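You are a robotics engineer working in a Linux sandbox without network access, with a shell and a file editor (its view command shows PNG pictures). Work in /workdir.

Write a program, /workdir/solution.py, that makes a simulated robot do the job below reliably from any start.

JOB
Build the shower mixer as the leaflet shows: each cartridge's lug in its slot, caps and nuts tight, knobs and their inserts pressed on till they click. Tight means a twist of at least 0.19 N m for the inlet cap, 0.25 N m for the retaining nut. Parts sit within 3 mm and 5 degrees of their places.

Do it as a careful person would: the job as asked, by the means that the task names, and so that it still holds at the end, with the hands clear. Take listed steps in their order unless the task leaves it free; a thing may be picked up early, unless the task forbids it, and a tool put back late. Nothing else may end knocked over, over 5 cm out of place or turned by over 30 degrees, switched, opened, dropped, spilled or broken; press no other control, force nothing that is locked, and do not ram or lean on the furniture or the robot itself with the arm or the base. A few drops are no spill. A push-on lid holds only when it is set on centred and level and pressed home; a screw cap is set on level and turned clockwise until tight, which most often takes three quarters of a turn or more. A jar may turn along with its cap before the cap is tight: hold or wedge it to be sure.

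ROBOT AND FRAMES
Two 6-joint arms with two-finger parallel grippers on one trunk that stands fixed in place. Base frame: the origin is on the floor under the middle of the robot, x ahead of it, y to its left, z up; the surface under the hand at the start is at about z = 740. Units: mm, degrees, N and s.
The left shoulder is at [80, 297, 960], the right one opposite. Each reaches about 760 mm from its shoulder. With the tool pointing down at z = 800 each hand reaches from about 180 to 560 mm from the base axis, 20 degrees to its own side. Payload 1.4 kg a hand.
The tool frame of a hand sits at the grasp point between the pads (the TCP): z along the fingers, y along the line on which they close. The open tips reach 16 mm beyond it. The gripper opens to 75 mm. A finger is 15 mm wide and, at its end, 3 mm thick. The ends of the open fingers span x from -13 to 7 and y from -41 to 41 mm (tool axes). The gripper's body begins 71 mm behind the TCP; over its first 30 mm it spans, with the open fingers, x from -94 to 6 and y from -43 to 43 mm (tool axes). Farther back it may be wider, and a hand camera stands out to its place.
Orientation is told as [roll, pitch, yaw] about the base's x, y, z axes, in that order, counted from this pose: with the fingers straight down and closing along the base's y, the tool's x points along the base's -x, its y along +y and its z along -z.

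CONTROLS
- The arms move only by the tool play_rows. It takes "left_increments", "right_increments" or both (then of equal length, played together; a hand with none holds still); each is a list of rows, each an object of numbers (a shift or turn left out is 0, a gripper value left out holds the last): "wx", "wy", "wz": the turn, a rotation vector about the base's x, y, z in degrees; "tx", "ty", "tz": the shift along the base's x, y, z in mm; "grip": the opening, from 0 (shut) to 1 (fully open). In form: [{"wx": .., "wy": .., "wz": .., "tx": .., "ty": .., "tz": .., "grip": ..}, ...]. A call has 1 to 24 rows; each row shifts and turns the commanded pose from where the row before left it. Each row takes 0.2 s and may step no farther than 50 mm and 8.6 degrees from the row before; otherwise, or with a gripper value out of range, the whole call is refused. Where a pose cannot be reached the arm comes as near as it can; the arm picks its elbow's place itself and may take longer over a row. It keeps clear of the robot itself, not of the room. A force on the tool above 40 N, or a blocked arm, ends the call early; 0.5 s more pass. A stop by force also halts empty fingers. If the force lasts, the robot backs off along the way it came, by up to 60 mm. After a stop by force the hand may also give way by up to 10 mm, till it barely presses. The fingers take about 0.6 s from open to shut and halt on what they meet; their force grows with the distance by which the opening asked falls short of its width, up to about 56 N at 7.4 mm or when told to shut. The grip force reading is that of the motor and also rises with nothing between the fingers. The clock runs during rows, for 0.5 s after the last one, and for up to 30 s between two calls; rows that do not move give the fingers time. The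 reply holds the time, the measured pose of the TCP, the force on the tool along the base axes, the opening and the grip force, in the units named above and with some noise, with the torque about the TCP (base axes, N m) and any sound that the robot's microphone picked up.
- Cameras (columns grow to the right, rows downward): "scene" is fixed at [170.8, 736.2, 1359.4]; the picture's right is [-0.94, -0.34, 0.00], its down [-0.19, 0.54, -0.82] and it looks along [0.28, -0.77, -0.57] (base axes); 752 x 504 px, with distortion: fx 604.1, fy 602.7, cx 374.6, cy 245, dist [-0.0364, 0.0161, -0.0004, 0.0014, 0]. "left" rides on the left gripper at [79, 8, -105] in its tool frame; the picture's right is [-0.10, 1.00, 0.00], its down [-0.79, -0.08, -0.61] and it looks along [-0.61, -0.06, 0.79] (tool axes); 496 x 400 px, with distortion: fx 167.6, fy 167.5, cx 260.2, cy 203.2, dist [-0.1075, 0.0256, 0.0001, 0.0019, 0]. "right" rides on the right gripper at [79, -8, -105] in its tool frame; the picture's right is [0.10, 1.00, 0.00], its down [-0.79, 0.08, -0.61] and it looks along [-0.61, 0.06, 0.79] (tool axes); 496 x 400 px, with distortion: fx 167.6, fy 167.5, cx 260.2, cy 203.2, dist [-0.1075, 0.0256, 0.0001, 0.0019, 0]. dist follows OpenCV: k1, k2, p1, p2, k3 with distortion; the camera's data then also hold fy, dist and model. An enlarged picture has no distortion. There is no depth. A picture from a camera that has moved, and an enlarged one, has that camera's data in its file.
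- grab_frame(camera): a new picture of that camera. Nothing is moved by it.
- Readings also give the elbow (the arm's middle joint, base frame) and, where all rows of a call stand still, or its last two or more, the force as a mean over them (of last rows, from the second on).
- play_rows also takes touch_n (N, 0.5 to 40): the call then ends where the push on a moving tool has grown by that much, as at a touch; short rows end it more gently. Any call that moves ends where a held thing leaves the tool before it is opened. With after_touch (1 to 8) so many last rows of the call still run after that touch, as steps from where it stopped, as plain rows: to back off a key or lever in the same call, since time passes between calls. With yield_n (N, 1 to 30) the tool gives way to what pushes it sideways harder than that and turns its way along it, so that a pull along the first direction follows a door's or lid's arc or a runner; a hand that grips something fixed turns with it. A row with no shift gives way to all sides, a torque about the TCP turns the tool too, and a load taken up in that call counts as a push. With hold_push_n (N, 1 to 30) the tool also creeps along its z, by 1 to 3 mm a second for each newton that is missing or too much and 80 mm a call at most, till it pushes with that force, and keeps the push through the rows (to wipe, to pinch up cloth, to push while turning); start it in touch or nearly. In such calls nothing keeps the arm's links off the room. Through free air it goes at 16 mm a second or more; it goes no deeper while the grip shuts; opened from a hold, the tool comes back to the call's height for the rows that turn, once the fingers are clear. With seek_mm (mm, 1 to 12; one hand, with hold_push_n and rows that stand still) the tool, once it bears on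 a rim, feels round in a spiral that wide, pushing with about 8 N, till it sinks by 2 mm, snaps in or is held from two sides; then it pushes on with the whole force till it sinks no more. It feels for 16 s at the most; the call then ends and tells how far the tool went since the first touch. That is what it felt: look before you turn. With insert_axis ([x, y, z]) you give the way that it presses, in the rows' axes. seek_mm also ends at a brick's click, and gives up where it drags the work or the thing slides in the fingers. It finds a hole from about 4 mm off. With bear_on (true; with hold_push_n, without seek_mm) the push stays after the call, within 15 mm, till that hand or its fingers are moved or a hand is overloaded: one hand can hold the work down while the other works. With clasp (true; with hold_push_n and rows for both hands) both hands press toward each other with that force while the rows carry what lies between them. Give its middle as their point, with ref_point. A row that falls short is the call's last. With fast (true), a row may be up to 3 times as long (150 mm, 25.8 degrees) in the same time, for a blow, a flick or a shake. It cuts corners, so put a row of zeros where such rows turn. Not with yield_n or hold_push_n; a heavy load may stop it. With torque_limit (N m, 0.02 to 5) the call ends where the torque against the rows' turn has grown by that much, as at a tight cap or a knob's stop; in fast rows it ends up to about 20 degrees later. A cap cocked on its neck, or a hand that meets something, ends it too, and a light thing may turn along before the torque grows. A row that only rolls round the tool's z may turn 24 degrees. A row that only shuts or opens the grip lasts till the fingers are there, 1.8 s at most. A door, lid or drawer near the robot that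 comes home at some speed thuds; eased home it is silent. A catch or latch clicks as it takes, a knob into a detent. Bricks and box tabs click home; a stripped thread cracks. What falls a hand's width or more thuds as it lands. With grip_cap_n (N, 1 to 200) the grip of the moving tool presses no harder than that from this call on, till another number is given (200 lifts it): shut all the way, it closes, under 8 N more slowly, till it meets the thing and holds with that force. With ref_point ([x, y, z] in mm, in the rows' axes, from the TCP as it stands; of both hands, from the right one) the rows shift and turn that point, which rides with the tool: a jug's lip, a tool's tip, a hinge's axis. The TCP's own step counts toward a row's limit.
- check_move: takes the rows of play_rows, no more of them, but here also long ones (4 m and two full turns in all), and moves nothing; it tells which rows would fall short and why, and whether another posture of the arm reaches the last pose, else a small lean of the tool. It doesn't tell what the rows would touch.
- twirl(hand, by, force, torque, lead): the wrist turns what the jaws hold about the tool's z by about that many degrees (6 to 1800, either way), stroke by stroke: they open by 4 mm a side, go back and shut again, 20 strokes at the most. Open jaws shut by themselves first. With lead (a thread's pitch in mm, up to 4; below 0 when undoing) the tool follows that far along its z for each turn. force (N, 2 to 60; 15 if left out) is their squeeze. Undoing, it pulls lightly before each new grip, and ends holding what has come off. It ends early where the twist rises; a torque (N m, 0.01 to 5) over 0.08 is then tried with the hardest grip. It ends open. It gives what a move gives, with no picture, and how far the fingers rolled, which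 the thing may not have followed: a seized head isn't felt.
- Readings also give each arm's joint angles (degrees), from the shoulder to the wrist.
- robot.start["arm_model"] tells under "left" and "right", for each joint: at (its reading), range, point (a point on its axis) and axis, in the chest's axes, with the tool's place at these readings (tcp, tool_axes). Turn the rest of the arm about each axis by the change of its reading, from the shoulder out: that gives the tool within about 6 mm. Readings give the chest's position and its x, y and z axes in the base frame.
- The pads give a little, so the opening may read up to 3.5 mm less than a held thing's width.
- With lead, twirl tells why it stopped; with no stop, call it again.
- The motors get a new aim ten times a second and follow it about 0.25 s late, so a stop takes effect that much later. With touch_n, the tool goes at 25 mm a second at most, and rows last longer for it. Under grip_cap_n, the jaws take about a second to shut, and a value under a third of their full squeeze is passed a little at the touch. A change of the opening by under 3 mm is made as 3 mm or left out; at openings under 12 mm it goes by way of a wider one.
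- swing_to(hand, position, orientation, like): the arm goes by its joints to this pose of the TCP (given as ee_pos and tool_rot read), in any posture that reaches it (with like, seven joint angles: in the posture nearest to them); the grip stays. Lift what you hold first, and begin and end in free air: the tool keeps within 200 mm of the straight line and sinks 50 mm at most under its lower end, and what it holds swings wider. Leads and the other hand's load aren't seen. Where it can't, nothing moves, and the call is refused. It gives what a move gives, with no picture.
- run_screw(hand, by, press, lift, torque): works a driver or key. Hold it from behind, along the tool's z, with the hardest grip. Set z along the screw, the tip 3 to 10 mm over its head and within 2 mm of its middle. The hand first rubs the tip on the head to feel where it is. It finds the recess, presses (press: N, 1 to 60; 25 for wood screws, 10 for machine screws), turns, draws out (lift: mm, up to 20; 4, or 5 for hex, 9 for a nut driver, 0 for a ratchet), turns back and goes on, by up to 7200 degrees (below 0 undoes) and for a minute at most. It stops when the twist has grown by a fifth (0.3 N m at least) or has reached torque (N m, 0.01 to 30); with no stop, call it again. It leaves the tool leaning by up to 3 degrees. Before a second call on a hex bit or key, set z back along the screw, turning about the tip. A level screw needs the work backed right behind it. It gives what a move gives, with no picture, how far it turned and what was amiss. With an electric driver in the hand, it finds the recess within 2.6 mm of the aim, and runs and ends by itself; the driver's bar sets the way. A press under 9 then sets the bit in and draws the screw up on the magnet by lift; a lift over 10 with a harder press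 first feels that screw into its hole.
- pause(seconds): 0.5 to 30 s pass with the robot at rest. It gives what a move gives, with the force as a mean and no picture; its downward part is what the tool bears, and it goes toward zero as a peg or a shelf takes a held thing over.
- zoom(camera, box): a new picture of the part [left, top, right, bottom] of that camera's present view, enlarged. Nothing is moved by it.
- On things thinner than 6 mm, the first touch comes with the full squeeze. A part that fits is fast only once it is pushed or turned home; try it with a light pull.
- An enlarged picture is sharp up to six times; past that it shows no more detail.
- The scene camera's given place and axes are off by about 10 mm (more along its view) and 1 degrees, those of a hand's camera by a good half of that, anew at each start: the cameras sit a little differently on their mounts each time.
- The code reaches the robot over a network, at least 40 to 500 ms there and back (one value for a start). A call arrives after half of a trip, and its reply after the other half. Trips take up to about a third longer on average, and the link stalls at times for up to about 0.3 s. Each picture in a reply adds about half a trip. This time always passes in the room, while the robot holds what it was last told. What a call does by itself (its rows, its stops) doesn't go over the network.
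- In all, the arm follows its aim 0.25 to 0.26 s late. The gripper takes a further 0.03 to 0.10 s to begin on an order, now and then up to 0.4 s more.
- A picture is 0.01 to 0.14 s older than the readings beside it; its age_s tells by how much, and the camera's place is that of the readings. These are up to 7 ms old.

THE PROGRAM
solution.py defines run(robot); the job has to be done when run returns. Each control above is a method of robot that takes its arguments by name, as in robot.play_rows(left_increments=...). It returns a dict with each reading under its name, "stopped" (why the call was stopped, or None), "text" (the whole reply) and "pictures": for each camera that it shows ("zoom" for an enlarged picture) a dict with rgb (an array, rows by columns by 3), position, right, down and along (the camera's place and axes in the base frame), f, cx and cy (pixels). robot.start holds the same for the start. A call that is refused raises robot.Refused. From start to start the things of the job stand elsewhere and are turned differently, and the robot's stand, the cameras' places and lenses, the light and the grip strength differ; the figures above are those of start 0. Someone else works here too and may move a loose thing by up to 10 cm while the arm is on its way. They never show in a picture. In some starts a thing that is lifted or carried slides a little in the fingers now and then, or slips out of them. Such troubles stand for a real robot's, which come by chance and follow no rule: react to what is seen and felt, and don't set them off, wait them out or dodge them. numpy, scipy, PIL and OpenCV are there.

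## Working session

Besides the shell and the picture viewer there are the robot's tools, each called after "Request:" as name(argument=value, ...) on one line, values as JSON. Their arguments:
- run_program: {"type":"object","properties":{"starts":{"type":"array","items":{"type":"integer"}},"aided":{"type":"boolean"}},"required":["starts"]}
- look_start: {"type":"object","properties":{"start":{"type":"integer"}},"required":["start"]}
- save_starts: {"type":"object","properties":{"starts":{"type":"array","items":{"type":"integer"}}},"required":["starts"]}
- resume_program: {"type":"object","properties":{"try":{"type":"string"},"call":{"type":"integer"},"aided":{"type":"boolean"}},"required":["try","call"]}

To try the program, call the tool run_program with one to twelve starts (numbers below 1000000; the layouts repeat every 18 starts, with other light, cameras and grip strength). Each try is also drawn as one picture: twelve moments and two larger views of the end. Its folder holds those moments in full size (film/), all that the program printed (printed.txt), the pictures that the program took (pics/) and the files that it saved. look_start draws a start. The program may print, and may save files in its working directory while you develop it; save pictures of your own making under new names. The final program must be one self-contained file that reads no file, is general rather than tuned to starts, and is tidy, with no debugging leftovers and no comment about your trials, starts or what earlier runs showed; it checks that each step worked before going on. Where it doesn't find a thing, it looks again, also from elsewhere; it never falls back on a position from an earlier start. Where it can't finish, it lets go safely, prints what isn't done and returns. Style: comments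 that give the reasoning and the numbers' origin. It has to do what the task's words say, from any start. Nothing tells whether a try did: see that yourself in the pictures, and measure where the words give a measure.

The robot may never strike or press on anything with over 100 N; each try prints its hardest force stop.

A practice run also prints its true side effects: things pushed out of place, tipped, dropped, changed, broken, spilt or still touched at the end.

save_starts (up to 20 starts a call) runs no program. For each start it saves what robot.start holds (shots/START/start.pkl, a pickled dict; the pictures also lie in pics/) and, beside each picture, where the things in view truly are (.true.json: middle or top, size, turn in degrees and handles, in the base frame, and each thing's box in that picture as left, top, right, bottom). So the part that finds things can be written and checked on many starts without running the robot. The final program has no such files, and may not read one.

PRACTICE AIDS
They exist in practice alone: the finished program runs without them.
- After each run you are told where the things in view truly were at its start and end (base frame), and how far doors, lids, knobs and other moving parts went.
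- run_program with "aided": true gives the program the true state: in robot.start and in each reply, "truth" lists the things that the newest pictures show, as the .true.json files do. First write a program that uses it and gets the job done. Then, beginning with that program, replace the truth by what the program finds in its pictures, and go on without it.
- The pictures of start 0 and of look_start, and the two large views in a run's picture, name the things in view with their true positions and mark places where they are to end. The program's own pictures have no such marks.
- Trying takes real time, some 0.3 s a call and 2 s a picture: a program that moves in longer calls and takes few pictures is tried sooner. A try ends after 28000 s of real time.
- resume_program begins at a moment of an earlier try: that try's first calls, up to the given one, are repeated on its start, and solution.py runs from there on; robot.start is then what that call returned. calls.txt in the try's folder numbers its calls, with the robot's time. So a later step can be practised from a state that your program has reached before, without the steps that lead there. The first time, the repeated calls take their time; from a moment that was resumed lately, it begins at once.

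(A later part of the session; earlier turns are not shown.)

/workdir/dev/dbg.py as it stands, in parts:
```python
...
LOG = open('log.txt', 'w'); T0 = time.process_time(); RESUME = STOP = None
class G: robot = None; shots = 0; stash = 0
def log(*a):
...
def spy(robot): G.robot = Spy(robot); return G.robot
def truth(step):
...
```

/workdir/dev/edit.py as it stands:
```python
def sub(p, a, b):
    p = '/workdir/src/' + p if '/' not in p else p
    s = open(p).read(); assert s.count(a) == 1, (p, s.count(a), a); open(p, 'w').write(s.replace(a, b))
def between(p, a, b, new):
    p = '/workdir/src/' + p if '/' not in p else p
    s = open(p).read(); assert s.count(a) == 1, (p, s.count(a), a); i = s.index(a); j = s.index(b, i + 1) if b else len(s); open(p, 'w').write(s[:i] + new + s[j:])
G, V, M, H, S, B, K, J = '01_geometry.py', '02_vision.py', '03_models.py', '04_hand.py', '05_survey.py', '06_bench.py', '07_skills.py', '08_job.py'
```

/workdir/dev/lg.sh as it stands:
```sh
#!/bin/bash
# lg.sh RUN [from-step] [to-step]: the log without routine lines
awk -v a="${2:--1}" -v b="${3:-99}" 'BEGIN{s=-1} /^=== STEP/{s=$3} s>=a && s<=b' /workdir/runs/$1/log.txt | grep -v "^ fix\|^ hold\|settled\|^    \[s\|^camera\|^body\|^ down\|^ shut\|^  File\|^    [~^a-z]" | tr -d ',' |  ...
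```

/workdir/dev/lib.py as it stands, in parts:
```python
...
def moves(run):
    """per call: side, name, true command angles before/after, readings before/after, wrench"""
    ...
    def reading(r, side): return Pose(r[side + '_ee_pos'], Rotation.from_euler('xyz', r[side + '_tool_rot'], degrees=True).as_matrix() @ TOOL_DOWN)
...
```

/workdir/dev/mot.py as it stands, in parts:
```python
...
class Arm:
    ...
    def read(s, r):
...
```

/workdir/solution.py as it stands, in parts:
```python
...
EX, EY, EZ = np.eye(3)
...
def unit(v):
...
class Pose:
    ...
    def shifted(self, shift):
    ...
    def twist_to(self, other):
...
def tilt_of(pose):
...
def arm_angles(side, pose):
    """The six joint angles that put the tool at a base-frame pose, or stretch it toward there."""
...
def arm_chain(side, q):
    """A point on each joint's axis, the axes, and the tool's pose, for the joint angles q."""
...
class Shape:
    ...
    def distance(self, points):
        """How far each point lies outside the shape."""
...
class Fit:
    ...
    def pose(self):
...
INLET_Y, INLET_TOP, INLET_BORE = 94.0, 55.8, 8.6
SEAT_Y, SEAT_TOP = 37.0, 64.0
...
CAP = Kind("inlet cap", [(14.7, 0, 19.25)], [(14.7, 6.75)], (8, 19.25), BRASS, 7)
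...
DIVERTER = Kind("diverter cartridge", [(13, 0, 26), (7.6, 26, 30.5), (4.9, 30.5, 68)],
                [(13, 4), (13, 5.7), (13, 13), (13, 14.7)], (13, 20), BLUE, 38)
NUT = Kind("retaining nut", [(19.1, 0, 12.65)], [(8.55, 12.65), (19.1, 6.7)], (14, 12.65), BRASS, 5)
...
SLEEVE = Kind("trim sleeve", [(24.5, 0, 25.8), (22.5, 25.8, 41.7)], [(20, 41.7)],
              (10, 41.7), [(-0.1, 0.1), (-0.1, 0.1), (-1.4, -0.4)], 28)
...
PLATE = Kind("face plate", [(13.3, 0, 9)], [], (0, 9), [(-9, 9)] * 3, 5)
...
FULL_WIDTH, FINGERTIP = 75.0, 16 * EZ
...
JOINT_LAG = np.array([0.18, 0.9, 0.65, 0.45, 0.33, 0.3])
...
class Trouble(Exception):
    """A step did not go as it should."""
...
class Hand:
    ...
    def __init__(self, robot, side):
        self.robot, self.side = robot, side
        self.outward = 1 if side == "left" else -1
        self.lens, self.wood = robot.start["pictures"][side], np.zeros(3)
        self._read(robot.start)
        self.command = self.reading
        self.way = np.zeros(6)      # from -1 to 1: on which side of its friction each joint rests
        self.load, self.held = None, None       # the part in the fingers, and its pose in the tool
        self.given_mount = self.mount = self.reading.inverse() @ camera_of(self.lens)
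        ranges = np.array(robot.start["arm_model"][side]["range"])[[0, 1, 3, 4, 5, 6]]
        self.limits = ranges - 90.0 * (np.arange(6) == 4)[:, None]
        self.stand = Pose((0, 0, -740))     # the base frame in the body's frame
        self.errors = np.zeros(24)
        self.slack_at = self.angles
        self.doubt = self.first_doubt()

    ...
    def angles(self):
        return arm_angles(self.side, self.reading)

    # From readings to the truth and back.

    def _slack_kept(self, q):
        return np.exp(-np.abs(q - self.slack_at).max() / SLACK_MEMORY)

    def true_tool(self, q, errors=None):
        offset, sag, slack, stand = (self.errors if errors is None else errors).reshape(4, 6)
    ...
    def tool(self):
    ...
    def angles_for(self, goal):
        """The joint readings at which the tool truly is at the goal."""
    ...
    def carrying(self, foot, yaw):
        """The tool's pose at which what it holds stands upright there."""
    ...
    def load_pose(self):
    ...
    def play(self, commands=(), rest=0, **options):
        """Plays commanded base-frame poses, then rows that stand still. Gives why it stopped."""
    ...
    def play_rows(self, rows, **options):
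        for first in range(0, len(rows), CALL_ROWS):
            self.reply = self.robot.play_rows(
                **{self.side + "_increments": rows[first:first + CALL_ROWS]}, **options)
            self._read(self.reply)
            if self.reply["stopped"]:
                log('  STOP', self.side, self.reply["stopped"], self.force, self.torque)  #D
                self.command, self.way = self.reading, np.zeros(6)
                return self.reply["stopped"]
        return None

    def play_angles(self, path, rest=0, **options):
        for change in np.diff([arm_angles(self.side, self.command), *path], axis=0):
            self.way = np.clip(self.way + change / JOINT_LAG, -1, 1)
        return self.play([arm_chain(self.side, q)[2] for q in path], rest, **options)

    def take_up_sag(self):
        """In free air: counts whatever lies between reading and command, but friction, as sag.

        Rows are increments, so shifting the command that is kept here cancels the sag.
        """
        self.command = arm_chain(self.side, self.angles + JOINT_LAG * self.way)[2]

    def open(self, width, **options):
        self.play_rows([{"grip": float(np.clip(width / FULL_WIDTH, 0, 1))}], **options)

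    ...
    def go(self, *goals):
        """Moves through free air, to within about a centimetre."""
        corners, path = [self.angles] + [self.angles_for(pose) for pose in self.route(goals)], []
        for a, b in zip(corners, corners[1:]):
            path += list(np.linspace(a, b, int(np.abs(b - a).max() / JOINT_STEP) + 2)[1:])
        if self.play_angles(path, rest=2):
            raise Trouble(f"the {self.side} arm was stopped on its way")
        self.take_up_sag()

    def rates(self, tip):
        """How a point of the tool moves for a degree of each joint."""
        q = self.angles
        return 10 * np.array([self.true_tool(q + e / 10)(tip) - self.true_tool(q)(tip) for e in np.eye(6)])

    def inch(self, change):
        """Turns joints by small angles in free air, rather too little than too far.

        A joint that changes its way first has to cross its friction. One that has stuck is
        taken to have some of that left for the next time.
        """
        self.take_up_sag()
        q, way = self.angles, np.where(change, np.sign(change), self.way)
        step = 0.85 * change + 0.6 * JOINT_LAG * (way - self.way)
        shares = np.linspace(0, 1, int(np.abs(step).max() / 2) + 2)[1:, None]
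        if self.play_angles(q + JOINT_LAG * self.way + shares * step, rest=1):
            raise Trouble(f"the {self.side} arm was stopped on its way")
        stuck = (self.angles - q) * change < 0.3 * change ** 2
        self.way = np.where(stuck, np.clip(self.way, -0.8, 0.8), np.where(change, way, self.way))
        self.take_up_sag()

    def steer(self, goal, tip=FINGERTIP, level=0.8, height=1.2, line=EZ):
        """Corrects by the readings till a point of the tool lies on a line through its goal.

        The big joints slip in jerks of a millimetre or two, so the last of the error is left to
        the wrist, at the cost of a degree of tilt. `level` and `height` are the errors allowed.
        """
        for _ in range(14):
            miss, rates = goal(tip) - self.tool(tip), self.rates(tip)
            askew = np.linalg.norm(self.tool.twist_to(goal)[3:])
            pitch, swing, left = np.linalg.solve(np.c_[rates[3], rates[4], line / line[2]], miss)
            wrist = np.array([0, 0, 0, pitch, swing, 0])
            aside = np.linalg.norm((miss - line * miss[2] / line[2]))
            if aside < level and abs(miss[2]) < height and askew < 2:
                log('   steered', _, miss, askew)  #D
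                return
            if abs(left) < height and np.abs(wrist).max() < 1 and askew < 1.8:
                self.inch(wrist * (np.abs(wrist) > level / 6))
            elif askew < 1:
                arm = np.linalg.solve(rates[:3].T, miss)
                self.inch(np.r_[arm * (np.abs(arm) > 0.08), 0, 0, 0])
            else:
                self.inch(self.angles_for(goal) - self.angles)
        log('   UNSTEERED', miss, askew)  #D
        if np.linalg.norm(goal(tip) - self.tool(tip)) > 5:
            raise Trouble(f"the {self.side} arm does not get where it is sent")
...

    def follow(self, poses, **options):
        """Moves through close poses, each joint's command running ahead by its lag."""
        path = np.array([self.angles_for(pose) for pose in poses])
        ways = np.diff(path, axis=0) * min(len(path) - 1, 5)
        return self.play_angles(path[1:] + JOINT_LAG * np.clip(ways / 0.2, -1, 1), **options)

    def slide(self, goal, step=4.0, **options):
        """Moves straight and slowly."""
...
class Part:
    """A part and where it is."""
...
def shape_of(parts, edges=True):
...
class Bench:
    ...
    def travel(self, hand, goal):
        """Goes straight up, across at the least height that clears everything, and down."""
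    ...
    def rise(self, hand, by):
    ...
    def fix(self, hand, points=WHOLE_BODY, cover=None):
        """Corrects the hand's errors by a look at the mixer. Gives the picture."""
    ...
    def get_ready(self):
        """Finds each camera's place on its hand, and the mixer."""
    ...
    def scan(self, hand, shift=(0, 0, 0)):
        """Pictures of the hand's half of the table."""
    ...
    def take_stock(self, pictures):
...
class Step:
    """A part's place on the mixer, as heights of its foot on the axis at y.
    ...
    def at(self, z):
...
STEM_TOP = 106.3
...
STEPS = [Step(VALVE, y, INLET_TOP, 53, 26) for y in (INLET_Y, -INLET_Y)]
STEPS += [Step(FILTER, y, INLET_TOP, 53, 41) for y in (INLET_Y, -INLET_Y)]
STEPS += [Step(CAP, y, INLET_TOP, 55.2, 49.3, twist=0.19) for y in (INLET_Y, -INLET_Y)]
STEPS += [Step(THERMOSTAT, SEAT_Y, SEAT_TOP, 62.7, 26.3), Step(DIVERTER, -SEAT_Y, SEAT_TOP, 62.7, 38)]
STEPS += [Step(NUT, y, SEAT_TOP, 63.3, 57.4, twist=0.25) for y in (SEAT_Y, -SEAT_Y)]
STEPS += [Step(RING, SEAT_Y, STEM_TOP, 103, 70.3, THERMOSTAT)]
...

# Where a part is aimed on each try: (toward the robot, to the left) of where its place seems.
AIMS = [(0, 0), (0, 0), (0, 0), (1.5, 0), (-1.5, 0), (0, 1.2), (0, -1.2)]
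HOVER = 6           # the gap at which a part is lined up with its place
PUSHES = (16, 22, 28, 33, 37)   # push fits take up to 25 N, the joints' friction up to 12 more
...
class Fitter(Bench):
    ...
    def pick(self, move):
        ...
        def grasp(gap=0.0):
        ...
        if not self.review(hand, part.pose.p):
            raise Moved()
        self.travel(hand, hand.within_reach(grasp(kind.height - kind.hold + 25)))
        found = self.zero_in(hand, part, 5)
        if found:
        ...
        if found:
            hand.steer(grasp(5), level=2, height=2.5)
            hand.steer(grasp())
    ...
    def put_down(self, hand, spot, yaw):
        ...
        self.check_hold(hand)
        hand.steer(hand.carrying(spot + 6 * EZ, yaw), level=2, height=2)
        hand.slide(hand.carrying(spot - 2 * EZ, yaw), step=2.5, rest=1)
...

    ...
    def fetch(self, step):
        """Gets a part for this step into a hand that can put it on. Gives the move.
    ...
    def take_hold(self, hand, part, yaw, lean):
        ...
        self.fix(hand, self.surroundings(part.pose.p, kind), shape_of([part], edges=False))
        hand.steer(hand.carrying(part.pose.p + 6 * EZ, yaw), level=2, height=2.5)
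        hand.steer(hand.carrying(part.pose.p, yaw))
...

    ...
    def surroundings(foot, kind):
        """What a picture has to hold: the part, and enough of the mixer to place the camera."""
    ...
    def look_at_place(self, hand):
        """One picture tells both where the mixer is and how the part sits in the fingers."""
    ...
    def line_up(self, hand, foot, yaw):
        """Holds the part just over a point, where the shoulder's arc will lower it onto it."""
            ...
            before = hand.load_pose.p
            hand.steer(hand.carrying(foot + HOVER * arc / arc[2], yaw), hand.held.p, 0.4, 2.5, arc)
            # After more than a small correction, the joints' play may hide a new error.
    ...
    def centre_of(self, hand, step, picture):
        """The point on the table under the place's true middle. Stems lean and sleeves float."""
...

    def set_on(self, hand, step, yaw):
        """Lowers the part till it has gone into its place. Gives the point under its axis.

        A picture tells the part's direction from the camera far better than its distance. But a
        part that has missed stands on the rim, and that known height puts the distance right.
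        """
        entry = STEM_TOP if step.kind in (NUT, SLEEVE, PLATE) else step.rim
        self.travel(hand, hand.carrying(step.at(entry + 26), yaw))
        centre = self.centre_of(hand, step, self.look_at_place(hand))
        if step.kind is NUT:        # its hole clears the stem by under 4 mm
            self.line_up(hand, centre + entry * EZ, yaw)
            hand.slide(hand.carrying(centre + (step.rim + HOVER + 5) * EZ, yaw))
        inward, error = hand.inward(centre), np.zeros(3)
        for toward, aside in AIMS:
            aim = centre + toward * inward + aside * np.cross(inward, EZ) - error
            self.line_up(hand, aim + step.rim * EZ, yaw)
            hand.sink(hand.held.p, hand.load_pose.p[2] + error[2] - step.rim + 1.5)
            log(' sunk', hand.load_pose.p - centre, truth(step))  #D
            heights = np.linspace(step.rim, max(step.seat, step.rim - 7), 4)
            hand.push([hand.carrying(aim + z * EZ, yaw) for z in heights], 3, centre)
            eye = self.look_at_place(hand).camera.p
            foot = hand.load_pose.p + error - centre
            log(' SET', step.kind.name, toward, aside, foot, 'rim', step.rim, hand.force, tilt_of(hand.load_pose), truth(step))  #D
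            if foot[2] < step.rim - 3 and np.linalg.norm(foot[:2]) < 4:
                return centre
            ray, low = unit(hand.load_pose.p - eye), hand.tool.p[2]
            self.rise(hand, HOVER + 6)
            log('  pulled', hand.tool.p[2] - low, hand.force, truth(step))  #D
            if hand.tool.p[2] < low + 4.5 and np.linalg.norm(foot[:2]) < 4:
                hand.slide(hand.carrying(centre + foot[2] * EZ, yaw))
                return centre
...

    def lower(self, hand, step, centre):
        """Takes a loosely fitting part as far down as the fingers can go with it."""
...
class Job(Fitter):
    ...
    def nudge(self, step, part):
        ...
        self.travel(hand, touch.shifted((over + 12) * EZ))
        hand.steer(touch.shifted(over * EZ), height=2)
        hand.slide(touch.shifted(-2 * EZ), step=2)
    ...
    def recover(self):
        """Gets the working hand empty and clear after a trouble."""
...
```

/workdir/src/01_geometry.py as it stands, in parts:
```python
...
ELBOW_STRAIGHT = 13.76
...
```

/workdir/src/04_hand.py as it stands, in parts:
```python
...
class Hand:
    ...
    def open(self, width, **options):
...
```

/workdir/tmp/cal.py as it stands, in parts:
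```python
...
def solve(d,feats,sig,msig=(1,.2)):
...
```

```bash
cd /workdir && for s in 0 3 4 5; do echo "--- $s"; dev/lg.sh 046_start$s 0 | grep "SET\|UNST\|TROUB\|STEP\|pulled\|PICK\|SHIFT" | cut -c1-135 | head -30; done; python3 - <<'EOF'
exec(open('/workdir/dev/lib.py').read())
for s in (0,3,4,5):
    ms=moves('046_start%d'%s); runs=[]; 
    for m in ms:
        if 'steer' in m['names']:
            if runs and runs[-1][-1]['n']==m['n']-1: runs[-1].append(m)
            else: runs.append([m])
    print(s,[(r[0]['n'],len(r),int(r[0]['q1'][2]-ELBOW_STRAIGHT)) for r in runs])
EOF
```

```text
--- 0
=== STEP 0 check valve call 49 time 54.7 cpu 18.95
PICK check valve [-177.25 213.11 -0.0] left 30 -19.31 -24.91 1.02
 SET check valve 0 0 [0.0 0.07 50.94] rim 55.8 [-1.5 0.5 0.2] 0.25 T [570 133 50.0]/-83.0/0
=== STEP 1 check valve call 90 time 124.3 cpu 21.98
PICK check valve [-70.23 -224.42 -0.0] right 30 22.47 21.65 0.74
PICK check valve [-105.59 -131.0 -0.0] right 30 34.51 31.65 1.62
   UNSTEERED [-0.78 -0.87 -3.38] 0.54
 SET check valve 0 0 [1.78 0.72 57.98] rim 55.8 [-2.8 -1.5 3.9] 0.58 T [570 134 26.0]/-81.0/0 [573 -52 56.0]/105.0/1
  pulled 2.24 [0.4 0.4 -1.2] T [570 134 26.0]/-81.0/0 [567 -55 56.0]/105.0/2
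--- 3
=== STEP 0 check valve call 50 time 72.4 cpu 18.76
PICK check valve [55.31 257.71 -0.0] left 30 3.2 -15.82 0.86
 SET check valve 0 0 [-0.1 0.5 49.17] rim 55.8 [0.2 0.1 0.4] 0.14 T [570 134 48.0]/24.0/1
=== STEP 1 check valve call 85 time 145.4 cpu 22.03
PICK check valve [63.04 -27.2 -0.0] right 44 8.28 25.26 7.84
TROUBLE the check valve is not seen in the fingers T [570 134 26.0]/33.0/0 [625 7 30.0]/24.0/1
PICK check valve [-227.64 -106.52 0.0] right 30 39.53 25.26 0.75
 SET check valve 0 0 [-0.04 -0.85 49.47] rim 55.8 [1.0 1.6 1.2] 0.56 T [570 134 26.0]/33.0/0 [570 -54 48.0]/42.0/1
--- 4
=== STEP 0 check valve call 56 time 91.5 cpu 19.87
PICK check valve [-154.8 203.23 -0.0] left 30 -8.84 -17.7 0.58
 SET check valve 0 0 [0.1 -0.36 50.94] rim 55.8 [1.0 0.3 -0.6] 0.35 T [570 133 50.0]/42.0/1
=== STEP 1 check valve call 93 time 174.9 cpu 22.8
PICK check valve [-123.04 -134.19 -0.0] right 30 28.24 26.05 0.69
 SET check valve 0 0 [-0.32 -0.4 50.05] rim 55.8 [0.0 -0.8 -0.3] 0.28 T [570 -54 48.0]/102.0/1 [570 134 26.0]/43.0/0
--- 5
=== STEP 0 check valve call 55 time 65.7 cpu 18.93
PICK check valve [-59.25 255.14 -0.0] left 30 -13.52 -27.8 0.81
   UNSTEERED [-2.52 -0.71 -0.59] 0.47
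 SET check valve 0 0 [3.01 -0.87 56.65] rim 55.8 [0.9 0.5 3.6] 1.04 T [573 33 55.0]/-12.0/2
  pulled 4.36 [-1.7 0.4 -0.2] T [569 34 58.0]/-12.0/1
=== STEP 1 check valve call 107 time 147.6 cpu 22.96
PICK check valve [-22.67 183.04 -0.0] right 40 34.88 19.36 2.49
 SET check valve 0 0 [3.52 0.41 57.96] rim 55.8 [-0.4 0.9 1.4] 1.39 T [570 34 26.0]/15.0/0 [576 -152 56.0]/-21.0/2
  pulled 16.2 [1.2 0.2 0.2] T [570 34 26.0]/15.0/0 [575 -153 71.0]/-21.0/2
 SET check valve 0 0 [0.63 -0.32 56.69] rim 55.8 [0.6 -0.2 -0.1] 0.4 T [570 34 26.0]/15.0/0 [570 -154 56.0]/-21.0/1
  pulled 9.94 [-0.5 -0.4 -0.4] T [570 34 26.0]/15.0/0 [567 -155 64.0]/-21.0/1
 SET check valve 0 0 [3.2 0.62 57.72] rim 55.8 [-1.6 -0.2 0.0] 0.81 T [570 34 26.0]/15.0/0 [573 -153 57.0]/-21.0/1
  pulled 10.57 [-0.5 0.6 -0.3] T [570 34 26.0]/15.0/0 [572 -153 66.0]/-21.0/1
 SET check valve 1.5 0 [-0.4 0.01 56.55] rim 55.8 [0.3 0.2 1.1] 0.75 T [570 34 26.0]/15.0/0 [569 -154 55.0]/-21.0/1
  pulled 13.84 [1.9 -0.5 -1.1] T [570 34 26.0]/15.0/0 [568 -154 68.0]/-21.0/1
 SET check valve -1.5 0 [1.22 -0.53 56.47] rim 55.8 [-3.1 -0.5 1.3] 0.44 T [570 34 26.0]/15.0/0 [571 -154 55.0]/-21.0/1
  pulled 8.12 [-0.1 -0.5 -0.8] T [570 34 26.0]/15.0/0 [567 -155 62.0]/-21.0/0
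 SET check valve 0 1.2 [-2.71 0.27 57.32] rim 55.8 [0.6 1.3 0.1] 1.81 T [570 34 26.0]/15.0/0 [569 -152 56.0]/-20.0/1
  pulled 13.56 [-0.2 0.4 -0.5] T [570 34 26.0]/15.0/0 [567 -153 68.0]/-20.0/1
 SET check valve 0 -1.2 [3.52 -0.35 57.29] rim 55.8 [-0.3 -0.3 2.3] 0.78 T [570 34 26.0]/15.0/0 [576 -153 55.0]/-21.0/3
  pulled 10.95 [-1.2 0.0 -0.8] T [570 34 26.0]/15.0/0 [576 -153 65.0]/-21.0/3
TROUBLE the check valve would not go into its place T [570 34 26.0]/15.0/0 [576 -153 65.0]/-21.0/3
PICK check valve [-225.31 -63.4 0.0] right 30 38.99 19.36 0.65
 SET check valve 0 0 [0.63 -0.45 50.9] rim 55.8 [-2.9 -0.8 -0.5] 0.03 T [570 34 26.0]/15.0/0 [571 -154 50.0]/-20.0/0
0 [(58, 5, 127), (68, 11, 63), (80, 2, 66), (123, 5, 96), (133, 14, 47), (148, 4, 46), (165, 2, 34)]
3 [(59, 3, 47), (67, 6, 55), (74, 3, 55), (96, 5, 25), (108, 2, 130), (128, 3, 118), (137, 3, 39), (141, 1, 39)]
4 [(67, 5, 119), (77, 5, 57), (83, 3, 61), (102, 3, 100), (110, 4, 45), (115, 4, 44), (120, 7, 49)]
5 [(65, 3, 91), (73, 14, 35), (88, 5, 40), (94, 2, 40), (97, 1, 39), (117, 8, 30), (130, 6, 80), (137, 6, 79), (148, 3, 80), (152, 2, 79), (155, 5, 79), (161, 4, 80), (169, 5, 80), (175, 3, 79), (179, 4, 80), (184, 3, 80), (192, 10, 80), (207, 8, 80), (216, 4, 79), (221, 6, 79), (228, 1, 79), (233, 3, 80), (237, 1, 79), (239, 3, 79), (246, 4, 82), (258, 2, 136), (278, 3, 124), (286, 4, 60), (291, 4, 60)]
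```

```bash
cd /workdir && grep -l "seek_mm" runs/*/solution.py | head; python3 tmp/f1.py 046_start5 148 200 | cut -c1-118; dev/lg.sh 046_start5 1 1 | grep "hover\|sunk\|SET" | cut -c1-140 | sed 's/\[570 34 26.0\]\/15.0\/0//' | head -24
```

```text
runs/016_start0/solution.py
runs/017_start0/solution.py
runs/018_start0/solution.py
runs/019_start0/solution.py
148 r inch  dc -0.18  2.28 -0.60  1.15  0.36 |dq -0.08  0.53 -0.79  1.47  0.06 |d -0.12  1.11 -0.71  0.49  0.31 |F -0.
149 r inch  dc -0.00  0.75 -0.01  0.00  0.00 |dq -0.01  1.02 -0.07  0.15 -0.05 |d -0.11  0.85 -0.65  0.34  0.36 |F  0.
150 r inch  dc -0.00  0.00  0.00 -0.00  0.22 |dq  0.13  0.04  0.02 -0.05 -0.02 |d -0.24  0.81 -0.67  0.39  0.59 |F -0.
152 r inch  dc -0.00  0.00 -0.00 -0.00  0.30 |dq -0.10 -0.00 -0.07  0.28  0.20 |d -0.14  0.81 -0.60  0.12  0.69 |F -0.
153 r inch  dc -0.00  0.00 -0.00 -0.67  0.14 |dq -0.10  0.01 -0.03 -0.17  0.51 |d -0.03  0.81 -0.57 -0.38  0.32 |F  0.
155 r inch  dc -0.00 -0.00 -0.00  0.00 -0.66 |dq -0.01  0.01 -0.02  0.02 -0.13 |d -0.03  0.80 -0.55 -0.40 -0.21 |F -0.
156 r inch  dc  0.00  0.00  0.00  0.63 -0.21 |dq -0.08  0.03 -0.04  0.01 -0.09 |d  0.05  0.77 -0.51  0.22 -0.33 |F -0.
157 r inch  dc  0.00  0.00 -0.00  0.28  0.48 |dq  0.10 -0.03 -0.06  0.08 -0.06 |d -0.05  0.80 -0.45  0.42  0.22 |F -0.
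158 r inch  dc -0.00 -0.00  0.00  0.12 -0.41 |dq  0.02  0.03  0.11  0.17 -0.06 |d -0.07  0.77 -0.56  0.38 -0.14 |F -0.
159 r inch  dc -0.00  0.00 -0.00 -0.68 -0.10 |dq -0.01 -0.06  0.14 -0.27 -0.03 |d -0.06  0.84 -0.70 -0.04 -0.21 |F  0.
161 r inch  dc -0.00 -0.00  0.00 -0.10 -0.00 |dq -0.01  0.03 -0.07  0.05  0.00 |d -0.05  0.81 -0.63 -0.18 -0.22 |F -0.
162 r inch  dc  0.00  0.00 -0.00 -0.16  0.44 |dq -0.07  0.05 -0.09 -0.36  0.09 |d  0.02  0.76 -0.54  0.02  0.14 |F  0.
163 r inch  dc  0.00  0.01 -0.00  0.84  0.17 |dq  0.12 -0.01 -0.01  0.22 -0.01 |d -0.10  0.78 -0.54  0.64  0.33 |F -0.
164 r inch  dc -0.00 -0.00  0.00  0.13 -0.46 |dq  0.01 -0.01  0.09  0.02 -0.21 |d -0.11  0.78 -0.62  0.76  0.08 |F  0.
165 r sink  dc -0.00  0.64  0.00 -0.22  0.20 |dq -0.01  0.46 -0.17  0.30  0.03 |d -0.10  0.96 -0.45  0.24  0.25 |F  0.
166 r push  dc  0.26 -0.67  2.34 -3.05 -0.03 |dq  0.08 -0.51  1.56 -2.36 -0.02 |d  0.07  0.79  0.33 -0.45  0.24 |F  0.
168 r follo dc -0.06 -3.19 -1.51  3.20  0.23 |dq  0.06 -1.39 -0.38  2.46  0.09 |d -0.05 -1.01 -0.80  0.29  0.39 |F -0.
169 r inch  dc  0.00  2.28 -1.14 -0.00 -0.00 |dq  0.02  0.14 -0.87  0.03  0.03 |d -0.07  1.13 -1.08  0.26  0.35 |F -0.
170 r inch  dc -0.22  1.20 -0.44  0.01 -0.00 |dq -0.16  1.51 -0.85  0.15  0.03 |d -0.12  0.83 -0.66  0.12  0.32 |F -0.
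171 r inch  dc -0.00 -0.00  0.00  0.24  0.26 |dq  0.02 -0.05  0.12 -0.17 -0.01 |d -0.15  0.88 -0.78  0.53  0.59 |F -0.
172 r inch  dc  0.00  0.00  0.00  0.31  0.00 |dq  0.00  0.04 -0.14  0.40 -0.07 |d -0.15  0.84 -0.64  0.44  0.66 |F  0.
173 r inch  dc  0.00  0.00 -0.00  0.07  0.13 |dq -0.03  0.06 -0.06  0.11  0.24 |d -0.12  0.78 -0.58  0.40  0.55 |F -0.
175 r inch  dc -0.00 -0.00  0.00  0.13 -0.52 |dq -0.08  0.01 -0.15  0.24  0.09 |d -0.03  0.77 -0.43  0.30 -0.06 |F -0.
176 r inch  dc  0.00 -0.00  0.00  0.09  0.00 |dq -0.03  0.03 -0.00 -0.03  0.02 |d -0.01  0.73 -0.43  0.41 -0.08 |F  0.
177 r inch  dc  0.00  0.00 -0.00  0.17  0.00 |dq  0.01  0.24 -0.41  0.66 -0.12 |d -0.02  0.49 -0.02 -0.08  0.04 |F -0.
179 r inch  dc  0.33 -1.76  2.05 -2.24 -0.48 |dq  0.24 -0.30  1.50 -1.90 -0.25 |d  0.07 -0.97  0.54 -0.42 -0.19 |F  0.
180 r inch  dc -0.38 -0.39 -0.00  0.00  0.00 |dq -0.27 -0.33 -0.02  0.05  0.05 |d -0.04 -1.03  0.56 -0.47 -0.24 |F  0.
181 r inch  dc -0.00  0.00 -0.00 -0.07  0.55 |dq  0.07  0.05  0.04 -0.09  0.12 |d -0.10 -1.08  0.52 -0.46  0.19 |F -0.
182 r inch  dc  0.00  0.00 -0.00  0.00 -0.50 |dq -0.02 -0.02 -0.04  0.06 -0.09 |d -0.09 -1.06  0.56 -0.52 -0.23 |F -0.
184 r inch  dc -0.00  0.00 -0.00 -0.13  0.47 |dq  0.02 -0.10  0.05 -0.05 -0.01 |d -0.11 -0.95  0.51 -0.61  0.25 |F -0.
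185 r inch  dc  0.00  0.00 -0.00 -0.16 -0.34 |dq -0.04 -0.01 -0.06  0.07  0.03 |d -0.06 -0.94  0.57 -0.84 -0.12 |F  0.
186 r inch  dc -0.00  0.00 -0.00 -0.16 -0.00 |dq  0.02 -0.27  0.52 -0.75 -0.00 |d -0.09 -0.67  0.05 -0.25 -0.11 |F  0.
188 r sink  dc  0.03  2.55  0.15  0.11  0.08 |dq  0.03  0.64  0.07 -0.21 -0.03 |d -0.09  1.25  0.12  0.07  0.00 |F  0.
189 r push  dc  0.29 -0.41  0.33 -1.91 -0.19 |dq  0.08 -0.07  0.43 -1.46 -0.07 |d  0.12  0.92  0.02 -0.37 -0.13 |F -0.
191 r follo dc -0.07 -2.99 -1.87  3.00  0.25 |dq  0.05 -1.02 -1.16  2.58  0.06 |d  0.01 -1.05 -0.69  0.04  0.07 |F -0.
192 r inch  dc -0.19  1.51  1.02  0.00 -0.00 |dq -0.21  0.06  0.27 -0.12  0.10 |d  0.03  0.40  0.06  0.17 -0.04 |F  0.
193 r inch  dc  0.29  0.54  0.01  0.00  0.00 |dq  0.26  0.10  0.16  0.02 -0.16 |d  0.07  0.84 -0.08  0.15  0.13 |F  0.
194 r inch  dc -0.31  0.43 -0.89 -0.00 -0.00 |dq -0.23  0.53 -0.37  0.25  0.17 |d -0.02  0.74 -0.60 -0.10 -0.04 |F -0.
195 r inch  dc -0.00 -0.00  0.00  0.07  0.34 |dq  0.04  0.16 -0.31  0.15  0.08 |d -0.06  0.58 -0.29 -0.18  0.22 |F -0.
196 r inch  dc  0.00 -0.00  0.00  0.30  0.00 |dq -0.04 -0.02  0.00  0.01 -0.04 |d -0.02  0.59 -0.29  0.11  0.26 |F  0.
197 r inch  dc  0.00 -0.00  0.00  0.34  0.08 |dq  0.02 -0.02  0.06 -0.04 -0.01 |d -0.04  0.61 -0.35  0.49  0.35 |F  0.
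198 r inch  dc  0.00  0.00 -0.00  0.30  0.00 |dq  0.07  0.05 -0.13  0.79  0.01 |d -0.11  0.56 -0.22  0.00  0.34 |F -0.
199 r inch  dc  0.00  0.00 -0.00 -0.81 -0.47 |dq -0.07 -0.10  0.17 -0.38 -0.01 |d -0.03  0.67 -0.40 -0.43 -0.12 |F -0.
200 r inch  dc  0.00  0.00 -0.00 -0.15  0.39 |dq -0.00  0.02 -0.03  0.01  0.00 |d -0.03  0.65 -0.37 -0.59  0.27 |F -0.
 hover [-0.78 -0.18 0.0] 5.02 0.29
 hover [0.13 -0.23 0.0] 5.68 0.23
 sunk [2.13 0.19 58.0] T  [574 -153 56.0]/-21.0/1
 SET check valve 0 0 [3.52 0.41 57.96] rim 55.8 [-0.4 0.9 1.4] 1.39 T  [576 -152 56.0]/-21.0/2
 hover [0.18 -0.97 0.0] 4.44 0.23
 hover [-0.28 1.0 0.0] 4.61 0.7
 hover [-0.32 -0.28 0.0] 3.99 0.51
 sunk [-2.61 -1.24 57.29] T  [569 -154 55.0]/-21.0/1
 SET check valve 0 0 [0.63 -0.32 56.69] rim 55.8 [0.6 -0.2 -0.1] 0.4 T  [570 -154 56.0]/-21.0/1
 hover [0.4 0.61 0.0] 4.46 0.84
 hover [-0.29 0.48 0.0] 3.34 1.42
 hover [-0.43 -0.41 0.0] 3.63 0.51
 hover [-0.24 -0.18 0.0] 5.57 0.27
 sunk [-2.34 -1.14 57.09] T  [570 -154 55.0]/-21.0/1
 SET check valve 0 0 [3.2 0.62 57.72] rim 55.8 [-1.6 -0.2 0.0] 0.81 T  [573 -153 57.0]/-21.0/1
 hover [-0.1 0.14 0.0] 4.7 0.98
 sunk [-2.35 -0.98 59.4] T  [570 -153 57.0]/-21.0/1
 SET check valve 1.5 0 [-0.4 0.01 56.55] rim 55.8 [0.3 0.2 1.1] 0.75 T  [569 -154 55.0]/-21.0/1
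 hover [0.65 -0.98 0.0] 3.78 0.56
 hover [0.14 0.51 0.0] 3.35 0.72
 hover [0.38 -0.34 0.0] 5.78 0.36
 sunk [-1.37 -0.85 57.03] T  [571 -154 55.0]/-21.0/1
 SET check valve -1.5 0 [1.22 -0.53 56.47] rim 55.8 [-3.1 -0.5 1.3] 0.44 T  [571 -154 55.0]/-21.0/1
 hover [0.72 -1.38 0.0] 5.11 0.28
```

```bash
cd /workdir && cp -r src old/src_046 && python3 - <<'EOF'
exec(open('dev/edit.py').read())
sub(H, "        self.way = np.zeros(6)      # from -1 to 1: on which side of its friction each joint rests\n", "")
sub(H, '''        return arm_angles(self.side, self.reading)

''', '''        return arm_angles(self.side, self.reading)

    @property
    def lag(self):
        """How far each joint's command is ahead of its reading."""
        return arm_angles(self.side, self.command) - self.angles

''')
sub(H, "self.command, self.way = self.reading, np.zeros(6)", "self.command = self.reading")
between(H, "    def play_angles", "    def open(", '''    def play_angles(self, path, rest=0, **options):
        return self.play([arm_chain(self.side, q)[2] for q in path], rest, **options)

    def take_up_sag(self, lag):
        """In free air: counts what lies between reading and command, beyond this lag, as sag.

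        Rows are increments, so shifting the command that is kept here cancels the sag.
        """
        self.command = arm_chain(self.side, self.angles + lag)[2]

''')
between(H, '''        if self.play_angles(path, rest=2):
            raise Trouble(f"the {self.side} arm was stopped on its way")''', "    def rates(", '''        lag = np.zeros(6)
        for change in np.diff([corners[0], *path], axis=0):
            lag = np.clip(lag + change, -JOINT_LAG, JOINT_LAG)
        if self.play_angles(path, rest=2):
            raise Trouble(f"the {self.side} arm was stopped on its way")
        self.take_up_sag(lag)

''')
between(H, "    def inch(", "    def follow(", '''    def inch(self, change):
        """Turns joints by small angles in free air, rather too little than too far.

        A joint first has to cross its friction; one that has stuck is wound up further. The
        others are unwound, or the jerk would shake them loose.
        """
        q, lag, way = self.angles, self.lag, np.sign(change)
        ahead = np.where(way, way * np.maximum(way * lag, 0.8 * JOINT_LAG) + 0.85 * change, 0.3 * lag)
        rows = int(np.abs(ahead - lag).max() / 2) + 2
        if self.play_angles(q + np.linspace(lag, ahead, rows)[1:], rest=1):
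            raise Trouble(f"the {self.side} arm was stopped on its way")
        moved = (self.angles - q) * way > 0.4
        self.take_up_sag(np.where(moved, (self.lag + way * JOINT_LAG) / 2, self.lag))

    def steer(self, goal, within=(0.8, 0.8, 1.2), tip=FINGERTIP, line=EZ):
        """Corrects by the readings till a point of the tool lies on a line through its goal.

        `within` are the errors allowed along the arm's reach, across it and in height. The big
        joints slip in jerks of a millimetre or two, so the last of the error is left to the
        wrist, at the cost of a degree of tilt.
        """
        inward, line = self.inward(goal(tip)), line / line[2]
        for _ in range(16):
            miss, rates = goal(tip) - self.tool(tip), self.rates(tip)
            askew = np.linalg.norm(self.tool.twist_to(goal)[3:])
            off = np.abs(np.linalg.solve(np.c_[inward, np.cross(EZ, inward), line], miss)) > within
            if not off.any() and askew < 2:
                log('   steered', _, miss, askew)  #D
                return
            pitch, swing, left = np.linalg.solve(np.c_[rates[3], rates[4], line], miss)
            wrist = np.array([0, 0, 0, pitch * off[0], swing * off[1], 0])
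            if off[:2].any() and abs(left if off[0] else miss[2]) < within[2] \\
                    and np.abs(wrist).max() < 1 and askew < 1.8:
                self.inch(wrist)
            elif askew < 1.2:
                arm = np.linalg.solve(rates[:3].T, miss)
                self.inch(np.r_[arm * (np.abs(arm) * np.linalg.norm(rates[:3], axis=1) > 0.9), 0, 0, 0])
            else:
                self.inch(self.angles_for(goal) - self.angles)
        log('   UNSTEERED', miss, askew)  #D
        if np.linalg.norm(goal(tip) - self.tool(tip)) > 5:
            raise Trouble(f"the {self.side} arm does not get where it is sent")

    def sweep(self, tip, down, out):
        """Lowers a point of the tool, then drags it outward with a push of a few newtons.

        The shoulder alone lowers it, so on an arc that friction cannot bend. The wrist, which
        is soft, carries it outward, and gives way where it is held.
        """
        rates, lag = self.rates(tip), self.lag
        lowered, dragged = np.zeros((2, 6))
        lowered[1] = down / -rates[1][2]
        dragged[[1, 3, 4]] = np.linalg.solve(rates[[1, 3, 4]].T, -out * self.inward(self.tool(tip)))
        start = self.angles + np.where(lowered, JOINT_LAG, 0.3 * lag)
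        self.play_angles([*(start + np.linspace(0, lowered, int(down / 2) + 2)),
                          *(start + lowered + np.linspace(0, dragged, int(out / 1.5) + 2)[1:])], rest=1)

''')
sub(K, "hand.steer(grasp(5), level=2, height=2.5)", "hand.steer(grasp(5), ROUGHLY)")
sub(K, "hand.steer(hand.carrying(spot + 6 * EZ, yaw), level=2, height=2)", "hand.steer(hand.carrying(spot + 6 * EZ, yaw), ROUGHLY)")
sub(K, "hand.steer(hand.carrying(part.pose.p + 6 * EZ, yaw), level=2, height=2.5)", "hand.steer(hand.carrying(part.pose.p + 6 * EZ, yaw), ROUGHLY)")
sub(J, "hand.steer(touch.shifted(over * EZ), height=2)", "hand.steer(touch.shifted(over * EZ), (0.8, 0.8, 2))")
sub(K, "hand.held.p, 0.4, 2.5, arc)", "(1.2, 0.35, 2), hand.held.p, arc)")
sub(K, "# Where a part is aimed on each try: (toward the robot, to the left) of where its place seems.\nAIMS = [(0, 0), (0, 0), (0, 0), (1.5, 0), (-1.5, 0), (0, 1.2), (0, -1.2)]\n", "# How far aside of where its place seems a part is aimed on each try.\nAIMS = (0, 0, 0.8, -0.8, 1.6, -1.6)\nROUGHLY = (2, 2, 2.5)\n")
between(K, "    def set_on(", "    def lower(", '''    def set_on(self, hand, step, yaw):
        """Gets the part started in its place. Gives the point under its axis.

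        A picture tells the part's direction from the camera far better than its distance. So the
        part is set down short of its place and dragged over it. Where it has not dropped in, it
        ends well beyond, which a picture does tell.
        """
        entry = STEM_TOP if step.kind in (NUT, SLEEVE, PLATE) else step.rim
        self.travel(hand, hand.carrying(step.at(entry + 26), yaw))
        centre = self.centre_of(hand, step, self.look_at_place(hand))
        if step.kind is NUT:        # its hole clears the stem by under 4 mm
            self.line_up(hand, centre + entry * EZ, yaw)
            hand.slide(hand.carrying(centre + (step.rim + HOVER + 5) * EZ, yaw))
        inward = hand.inward(centre)
        for aside in AIMS:
            self.line_up(hand, centre + SHORT * inward + aside * np.cross(inward, EZ) + step.rim * EZ, yaw)
            hand.sweep(hand.held.p, hand.load_pose.p[2] - step.rim + PRESS, SWEEP)
            frame = np.c_[-inward, np.cross(inward, EZ), EZ]  #D
            log(' swept', (hand.load_pose.p - centre) @ frame, hand.lag, truth(step))  #D
            part = Part(step.kind, hand.load_pose)
            eye = self.fix(hand, self.surroundings(part.pose.p, step.kind), shape_of([part], edges=False)).camera.p
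            miss = hand.load_pose.p - centre - step.caught * EZ
            beyond = miss @ unit(np.cross(hand.load_pose.p - eye, np.cross(inward, EZ)))
            log(' SET', step.kind.name, aside, miss @ frame, 'beyond', beyond, hand.force, tilt_of(hand.load_pose), truth(step))  #D
            if beyond < 2 and not G.miss:
                return centre
            self.rise(hand, HOVER + 6)
        raise Trouble(f"the {step.kind.name} would not go into its place")

''')
sub(K, "HOVER = 6  ", "SHORT, PRESS, SWEEP = 2.5, 3, 10\nHOVER = 6  ")
sub(K, '''STEPS += [Step(CAP, y, INLET_TOP, 55.2,''', '''STEPS += [Step(CAP, y, INLET_TOP, 54,''')
sub(K, "SEAT_TOP, 62.7, 26.3), Step(DIVERTER, -SEAT_Y, SEAT_TOP, 62.7, 38)", "SEAT_TOP, 61, 26.3), Step(DIVERTER, -SEAT_Y, SEAT_TOP, 61, 38)")
sub(K, "SEAT_TOP, 63.3, 57.4", "SEAT_TOP, 62, 57.4")
sub('/workdir/dev/dbg.py', "shots = 0;", "shots = 0; miss = False;")
EOF
cat > dev/exp_sweep.py <<'EOF'

def dev_run(robot):
    global AIMS
    robot = spy(robot); job = Job(robot); pictures = []
    try:
        for hand in job.get_ready(): pictures += job.scan(hand)
        job.take_stock(pictures)
        G.miss = True; AIMS = (0, 0, 0.8, -0.8, 1.6, -1.6, 0)
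        for k in (0, 5):
            log('=== STEP', k); step = STEPS[k]
            move = job.fetch(step)
            try: job.set_on(move.hand, step, move.last)
            except Trouble as t: log('TROUBLE', t); job.recover()
    except Exception:
        import traceback; log('END', traceback.format_exc())
EOF
cat src/0*.py dev/dbg.py dev/exp_sweep.py > solution.py
```

```text
(no output)
```

Request:
run_program(starts=[2,3,5], aided=true)

```text
start 2: the program ran to its end; ended at 300 s after 191 calls; force stops 0; side effects: none; picture: runs/047_start2/film.png
truly, at the start (base frame, mm): check valve middle [383.0, -52.0, 748.0], turned 134.0 degrees; inlet filter middle [517.0, -127.0, 747.0], turned 18.0 degrees; check valve middle [350.0, 176.0, 748.0], turned 57.0 degrees; inlet filter middle [520.0, -239.0, 747.0], turned -59.0 degrees; thermostatic cartridge middle [395.0, 220.0, 780.0], turned 21.0 degrees; trim sleeve middle [476.0, 272.0, 761.0], turned 0.0 degrees; diverter cartridge middle [637.0, -74.0, 774.0], turned 73.0 degrees; trim sleeve middle [604.0, -161.0, 761.0], turned -96.0 degrees; temperature stop ring middle [384.0, 340.0, 745.0], turned -174.0 degrees; face plate middle [453.0, 51.0, 744.0], turned -87.0 degrees; inlet cap middle [637.0, 87.0, 750.0], turned -122.0 degrees; inlet cap middle [369.0, -100.0, 750.0], turned 26.0 degrees; retaining nut middle [583.0, 232.0, 746.0], turned -156.0 degrees; temperature knob middle [336.0, 259.0, 756.0], turned -166.0 degrees; knob insert middle [394.0, 279.0, 748.0], turned 153.0 degrees; retaining nut middle [355.0, -208.0, 746.0], turned -148.0 degrees
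truly, at the end (base frame, mm): check valve middle [383.0, -52.0, 748.0], turned 134.0 degrees; inlet filter middle [517.0, -127.0, 747.0], turned 18.0 degrees; check valve middle [346.0, 37.0, 748.0], turned 33.0 degrees; inlet filter middle [520.0, -239.0, 747.0], turned -59.0 degrees; thermostatic cartridge middle [395.0, 220.0, 780.0], turned 21.0 degrees; trim sleeve middle [476.0, 272.0, 761.0], turned 0.0 degrees; diverter cartridge middle [637.0, -74.0, 774.0], turned 73.0 degrees; trim sleeve middle [604.0, -161.0, 761.0], turned -96.0 degrees; temperature stop ring middle [384.0, 340.0, 745.0], turned -174.0 degrees; face plate middle [453.0, 51.0, 744.0], turned -87.0 degrees; inlet cap middle [637.0, 87.0, 750.0], turned -122.0 degrees; inlet cap middle [355.0, -83.0, 755.0], turned 14.0 degrees; retaining nut middle [583.0, 232.0, 746.0], turned -156.0 degrees; temperature knob middle [336.0, 259.0, 756.0], turned -166.0 degrees; knob insert middle [394.0, 279.0, 748.0], turned 153.0 degrees; retaining nut middle [355.0, -208.0, 746.0], turned -148.0 degrees

start 3: the program ran to its end; ended at 502 s after 332 calls; force stops 0; side effects: none; picture: runs/047_start3/film.png
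truly, at the start (base frame, mm): check valve middle [625.0, 294.0, 748.0], turned 44.0 degrees; inlet filter middle [327.0, 3.0, 747.0], turned 143.0 degrees; check valve middle [632.0, 13.0, 748.0], turned 25.0 degrees; inlet filter middle [475.0, 257.0, 747.0], turned -87.0 degrees; thermostatic cartridge middle [494.0, 44.0, 780.0], turned 130.0 degrees; trim sleeve middle [556.0, 251.0, 761.0], turned 29.0 degrees; diverter cartridge middle [677.0, -209.0, 774.0], turned -166.0 degrees; trim sleeve middle [541.0, -267.0, 761.0], turned -92.0 degrees; temperature stop ring middle [622.0, 216.0, 745.0], turned 93.0 degrees; face plate middle [412.0, 40.0, 744.0], turned -82.0 degrees; inlet cap middle [488.0, -139.0, 750.0], turned 80.0 degrees; inlet cap middle [368.0, -199.0, 750.0], turned -91.0 degrees; retaining nut middle [482.0, 201.0, 746.0], turned 120.0 degrees; temperature knob middle [414.0, 285.0, 756.0], turned 10.0 degrees; knob insert middle [358.0, 214.0, 748.0], turned -16.0 degrees; retaining nut middle [570.0, -189.0, 746.0], turned -180.0 degrees
truly, at the end (base frame, mm): check valve middle [341.0, -65.0, 748.0], turned -15.0 degrees; inlet filter middle [327.0, 3.0, 747.0], turned 143.0 degrees; inlet filter middle [475.0, 257.0, 747.0], turned -87.0 degrees; thermostatic cartridge middle [494.0, 44.0, 780.0], turned 130.0 degrees; trim sleeve middle [556.0, 251.0, 761.0], turned 29.0 degrees; diverter cartridge middle [677.0, -209.0, 774.0], turned -166.0 degrees; trim sleeve middle [541.0, -267.0, 761.0], turned -92.0 degrees; temperature stop ring middle [622.0, 216.0, 745.0], turned 93.0 degrees; face plate middle [412.0, 40.0, 744.0], turned -82.0 degrees; inlet cap middle [488.0, -139.0, 750.0], turned 80.0 degrees; inlet cap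 middle [343.0, -160.0, 750.0], turned -84.0 degrees; retaining nut middle [482.0, 201.0, 746.0], turned 120.0 degrees; temperature knob middle [414.0, 285.0, 756.0], turned 10.0 degrees; knob insert middle [358.0, 214.0, 748.0], turned -16.0 degrees; retaining nut middle [570.0, -189.0, 746.0], turned -180.0 degrees; flow knob middle [473.0, -227.0, 753.0], turned -22.0 degrees

start 5: the program ran to its end; ended at 376 s after 294 calls; force stops 0; side effects: none; picture: runs/047_start5/film.png
truly, at the start (base frame, mm): check valve middle [512.0, 193.0, 748.0], turned 2.0 degrees; inlet filter middle [416.0, -331.0, 747.0], turned 8.0 degrees; check valve middle [547.0, 122.0, 748.0], turned -6.0 degrees; inlet filter middle [331.0, -43.0, 747.0], turned 118.0 degrees; thermostatic cartridge middle [482.0, 48.0, 780.0], turned -83.0 degrees; trim sleeve middle [687.0, 232.0, 761.0], turned 107.0 degrees; diverter cartridge middle [362.0, -207.0, 774.0], turned -5.0 degrees; trim sleeve middle [524.0, -334.0, 761.0], turned 15.0 degrees; temperature stop ring middle [407.0, 207.0, 745.0], turned -89.0 degrees; face plate middle [441.0, -131.0, 744.0], turned -85.0 degrees; inlet cap middle [643.0, -52.0, 750.0], turned 114.0 degrees; inlet cap middle [638.0, -122.0, 750.0], turned -128.0 degrees; retaining nut middle [612.0, 100.0, 746.0], turned 157.0 degrees; temperature knob middle [475.0, 126.0, 756.0], turned -43.0 degrees; knob insert middle [614.0, 192.0, 748.0], turned 120.0 degrees; retaining nut middle [629.0, -267.0, 746.0], turned 112.0 degrees
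truly, at the end (base frame, mm): inlet filter middle [416.0, -331.0, 747.0], turned 8.0 degrees; check valve middle [392.0, 100.0, 748.0], turned -20.0 degrees; inlet filter middle [331.0, -43.0, 747.0], turned 118.0 degrees; thermostatic cartridge middle [482.0, 48.0, 780.0], turned -83.0 degrees; trim sleeve middle [687.0, 232.0, 761.0], turned 107.0 degrees; diverter cartridge middle [362.0, -207.0, 774.0], turned -5.0 degrees; trim sleeve middle [524.0, -334.0, 761.0], turned 15.0 degrees; temperature stop ring middle [407.0, 207.0, 745.0], turned -89.0 degrees; face plate middle [441.0, -131.0, 744.0], turned -85.0 degrees; inlet cap middle [643.0, -52.0, 750.0], turned 114.0 degrees; inlet cap middle [342.0, -126.0, 750.0], turned -87.0 degrees; retaining nut middle [612.0, 100.0, 746.0], turned 157.0 degrees; temperature knob middle [475.0, 126.0, 756.0], turned -43.0 degrees; knob insert middle [614.0, 192.0, 748.0], turned 120.0 degrees; retaining nut middle [629.0, -267.0, 746.0], turned 112.0 degrees; flow knob middle [353.0, -329.0, 753.0], turned -69.0 degrees
```

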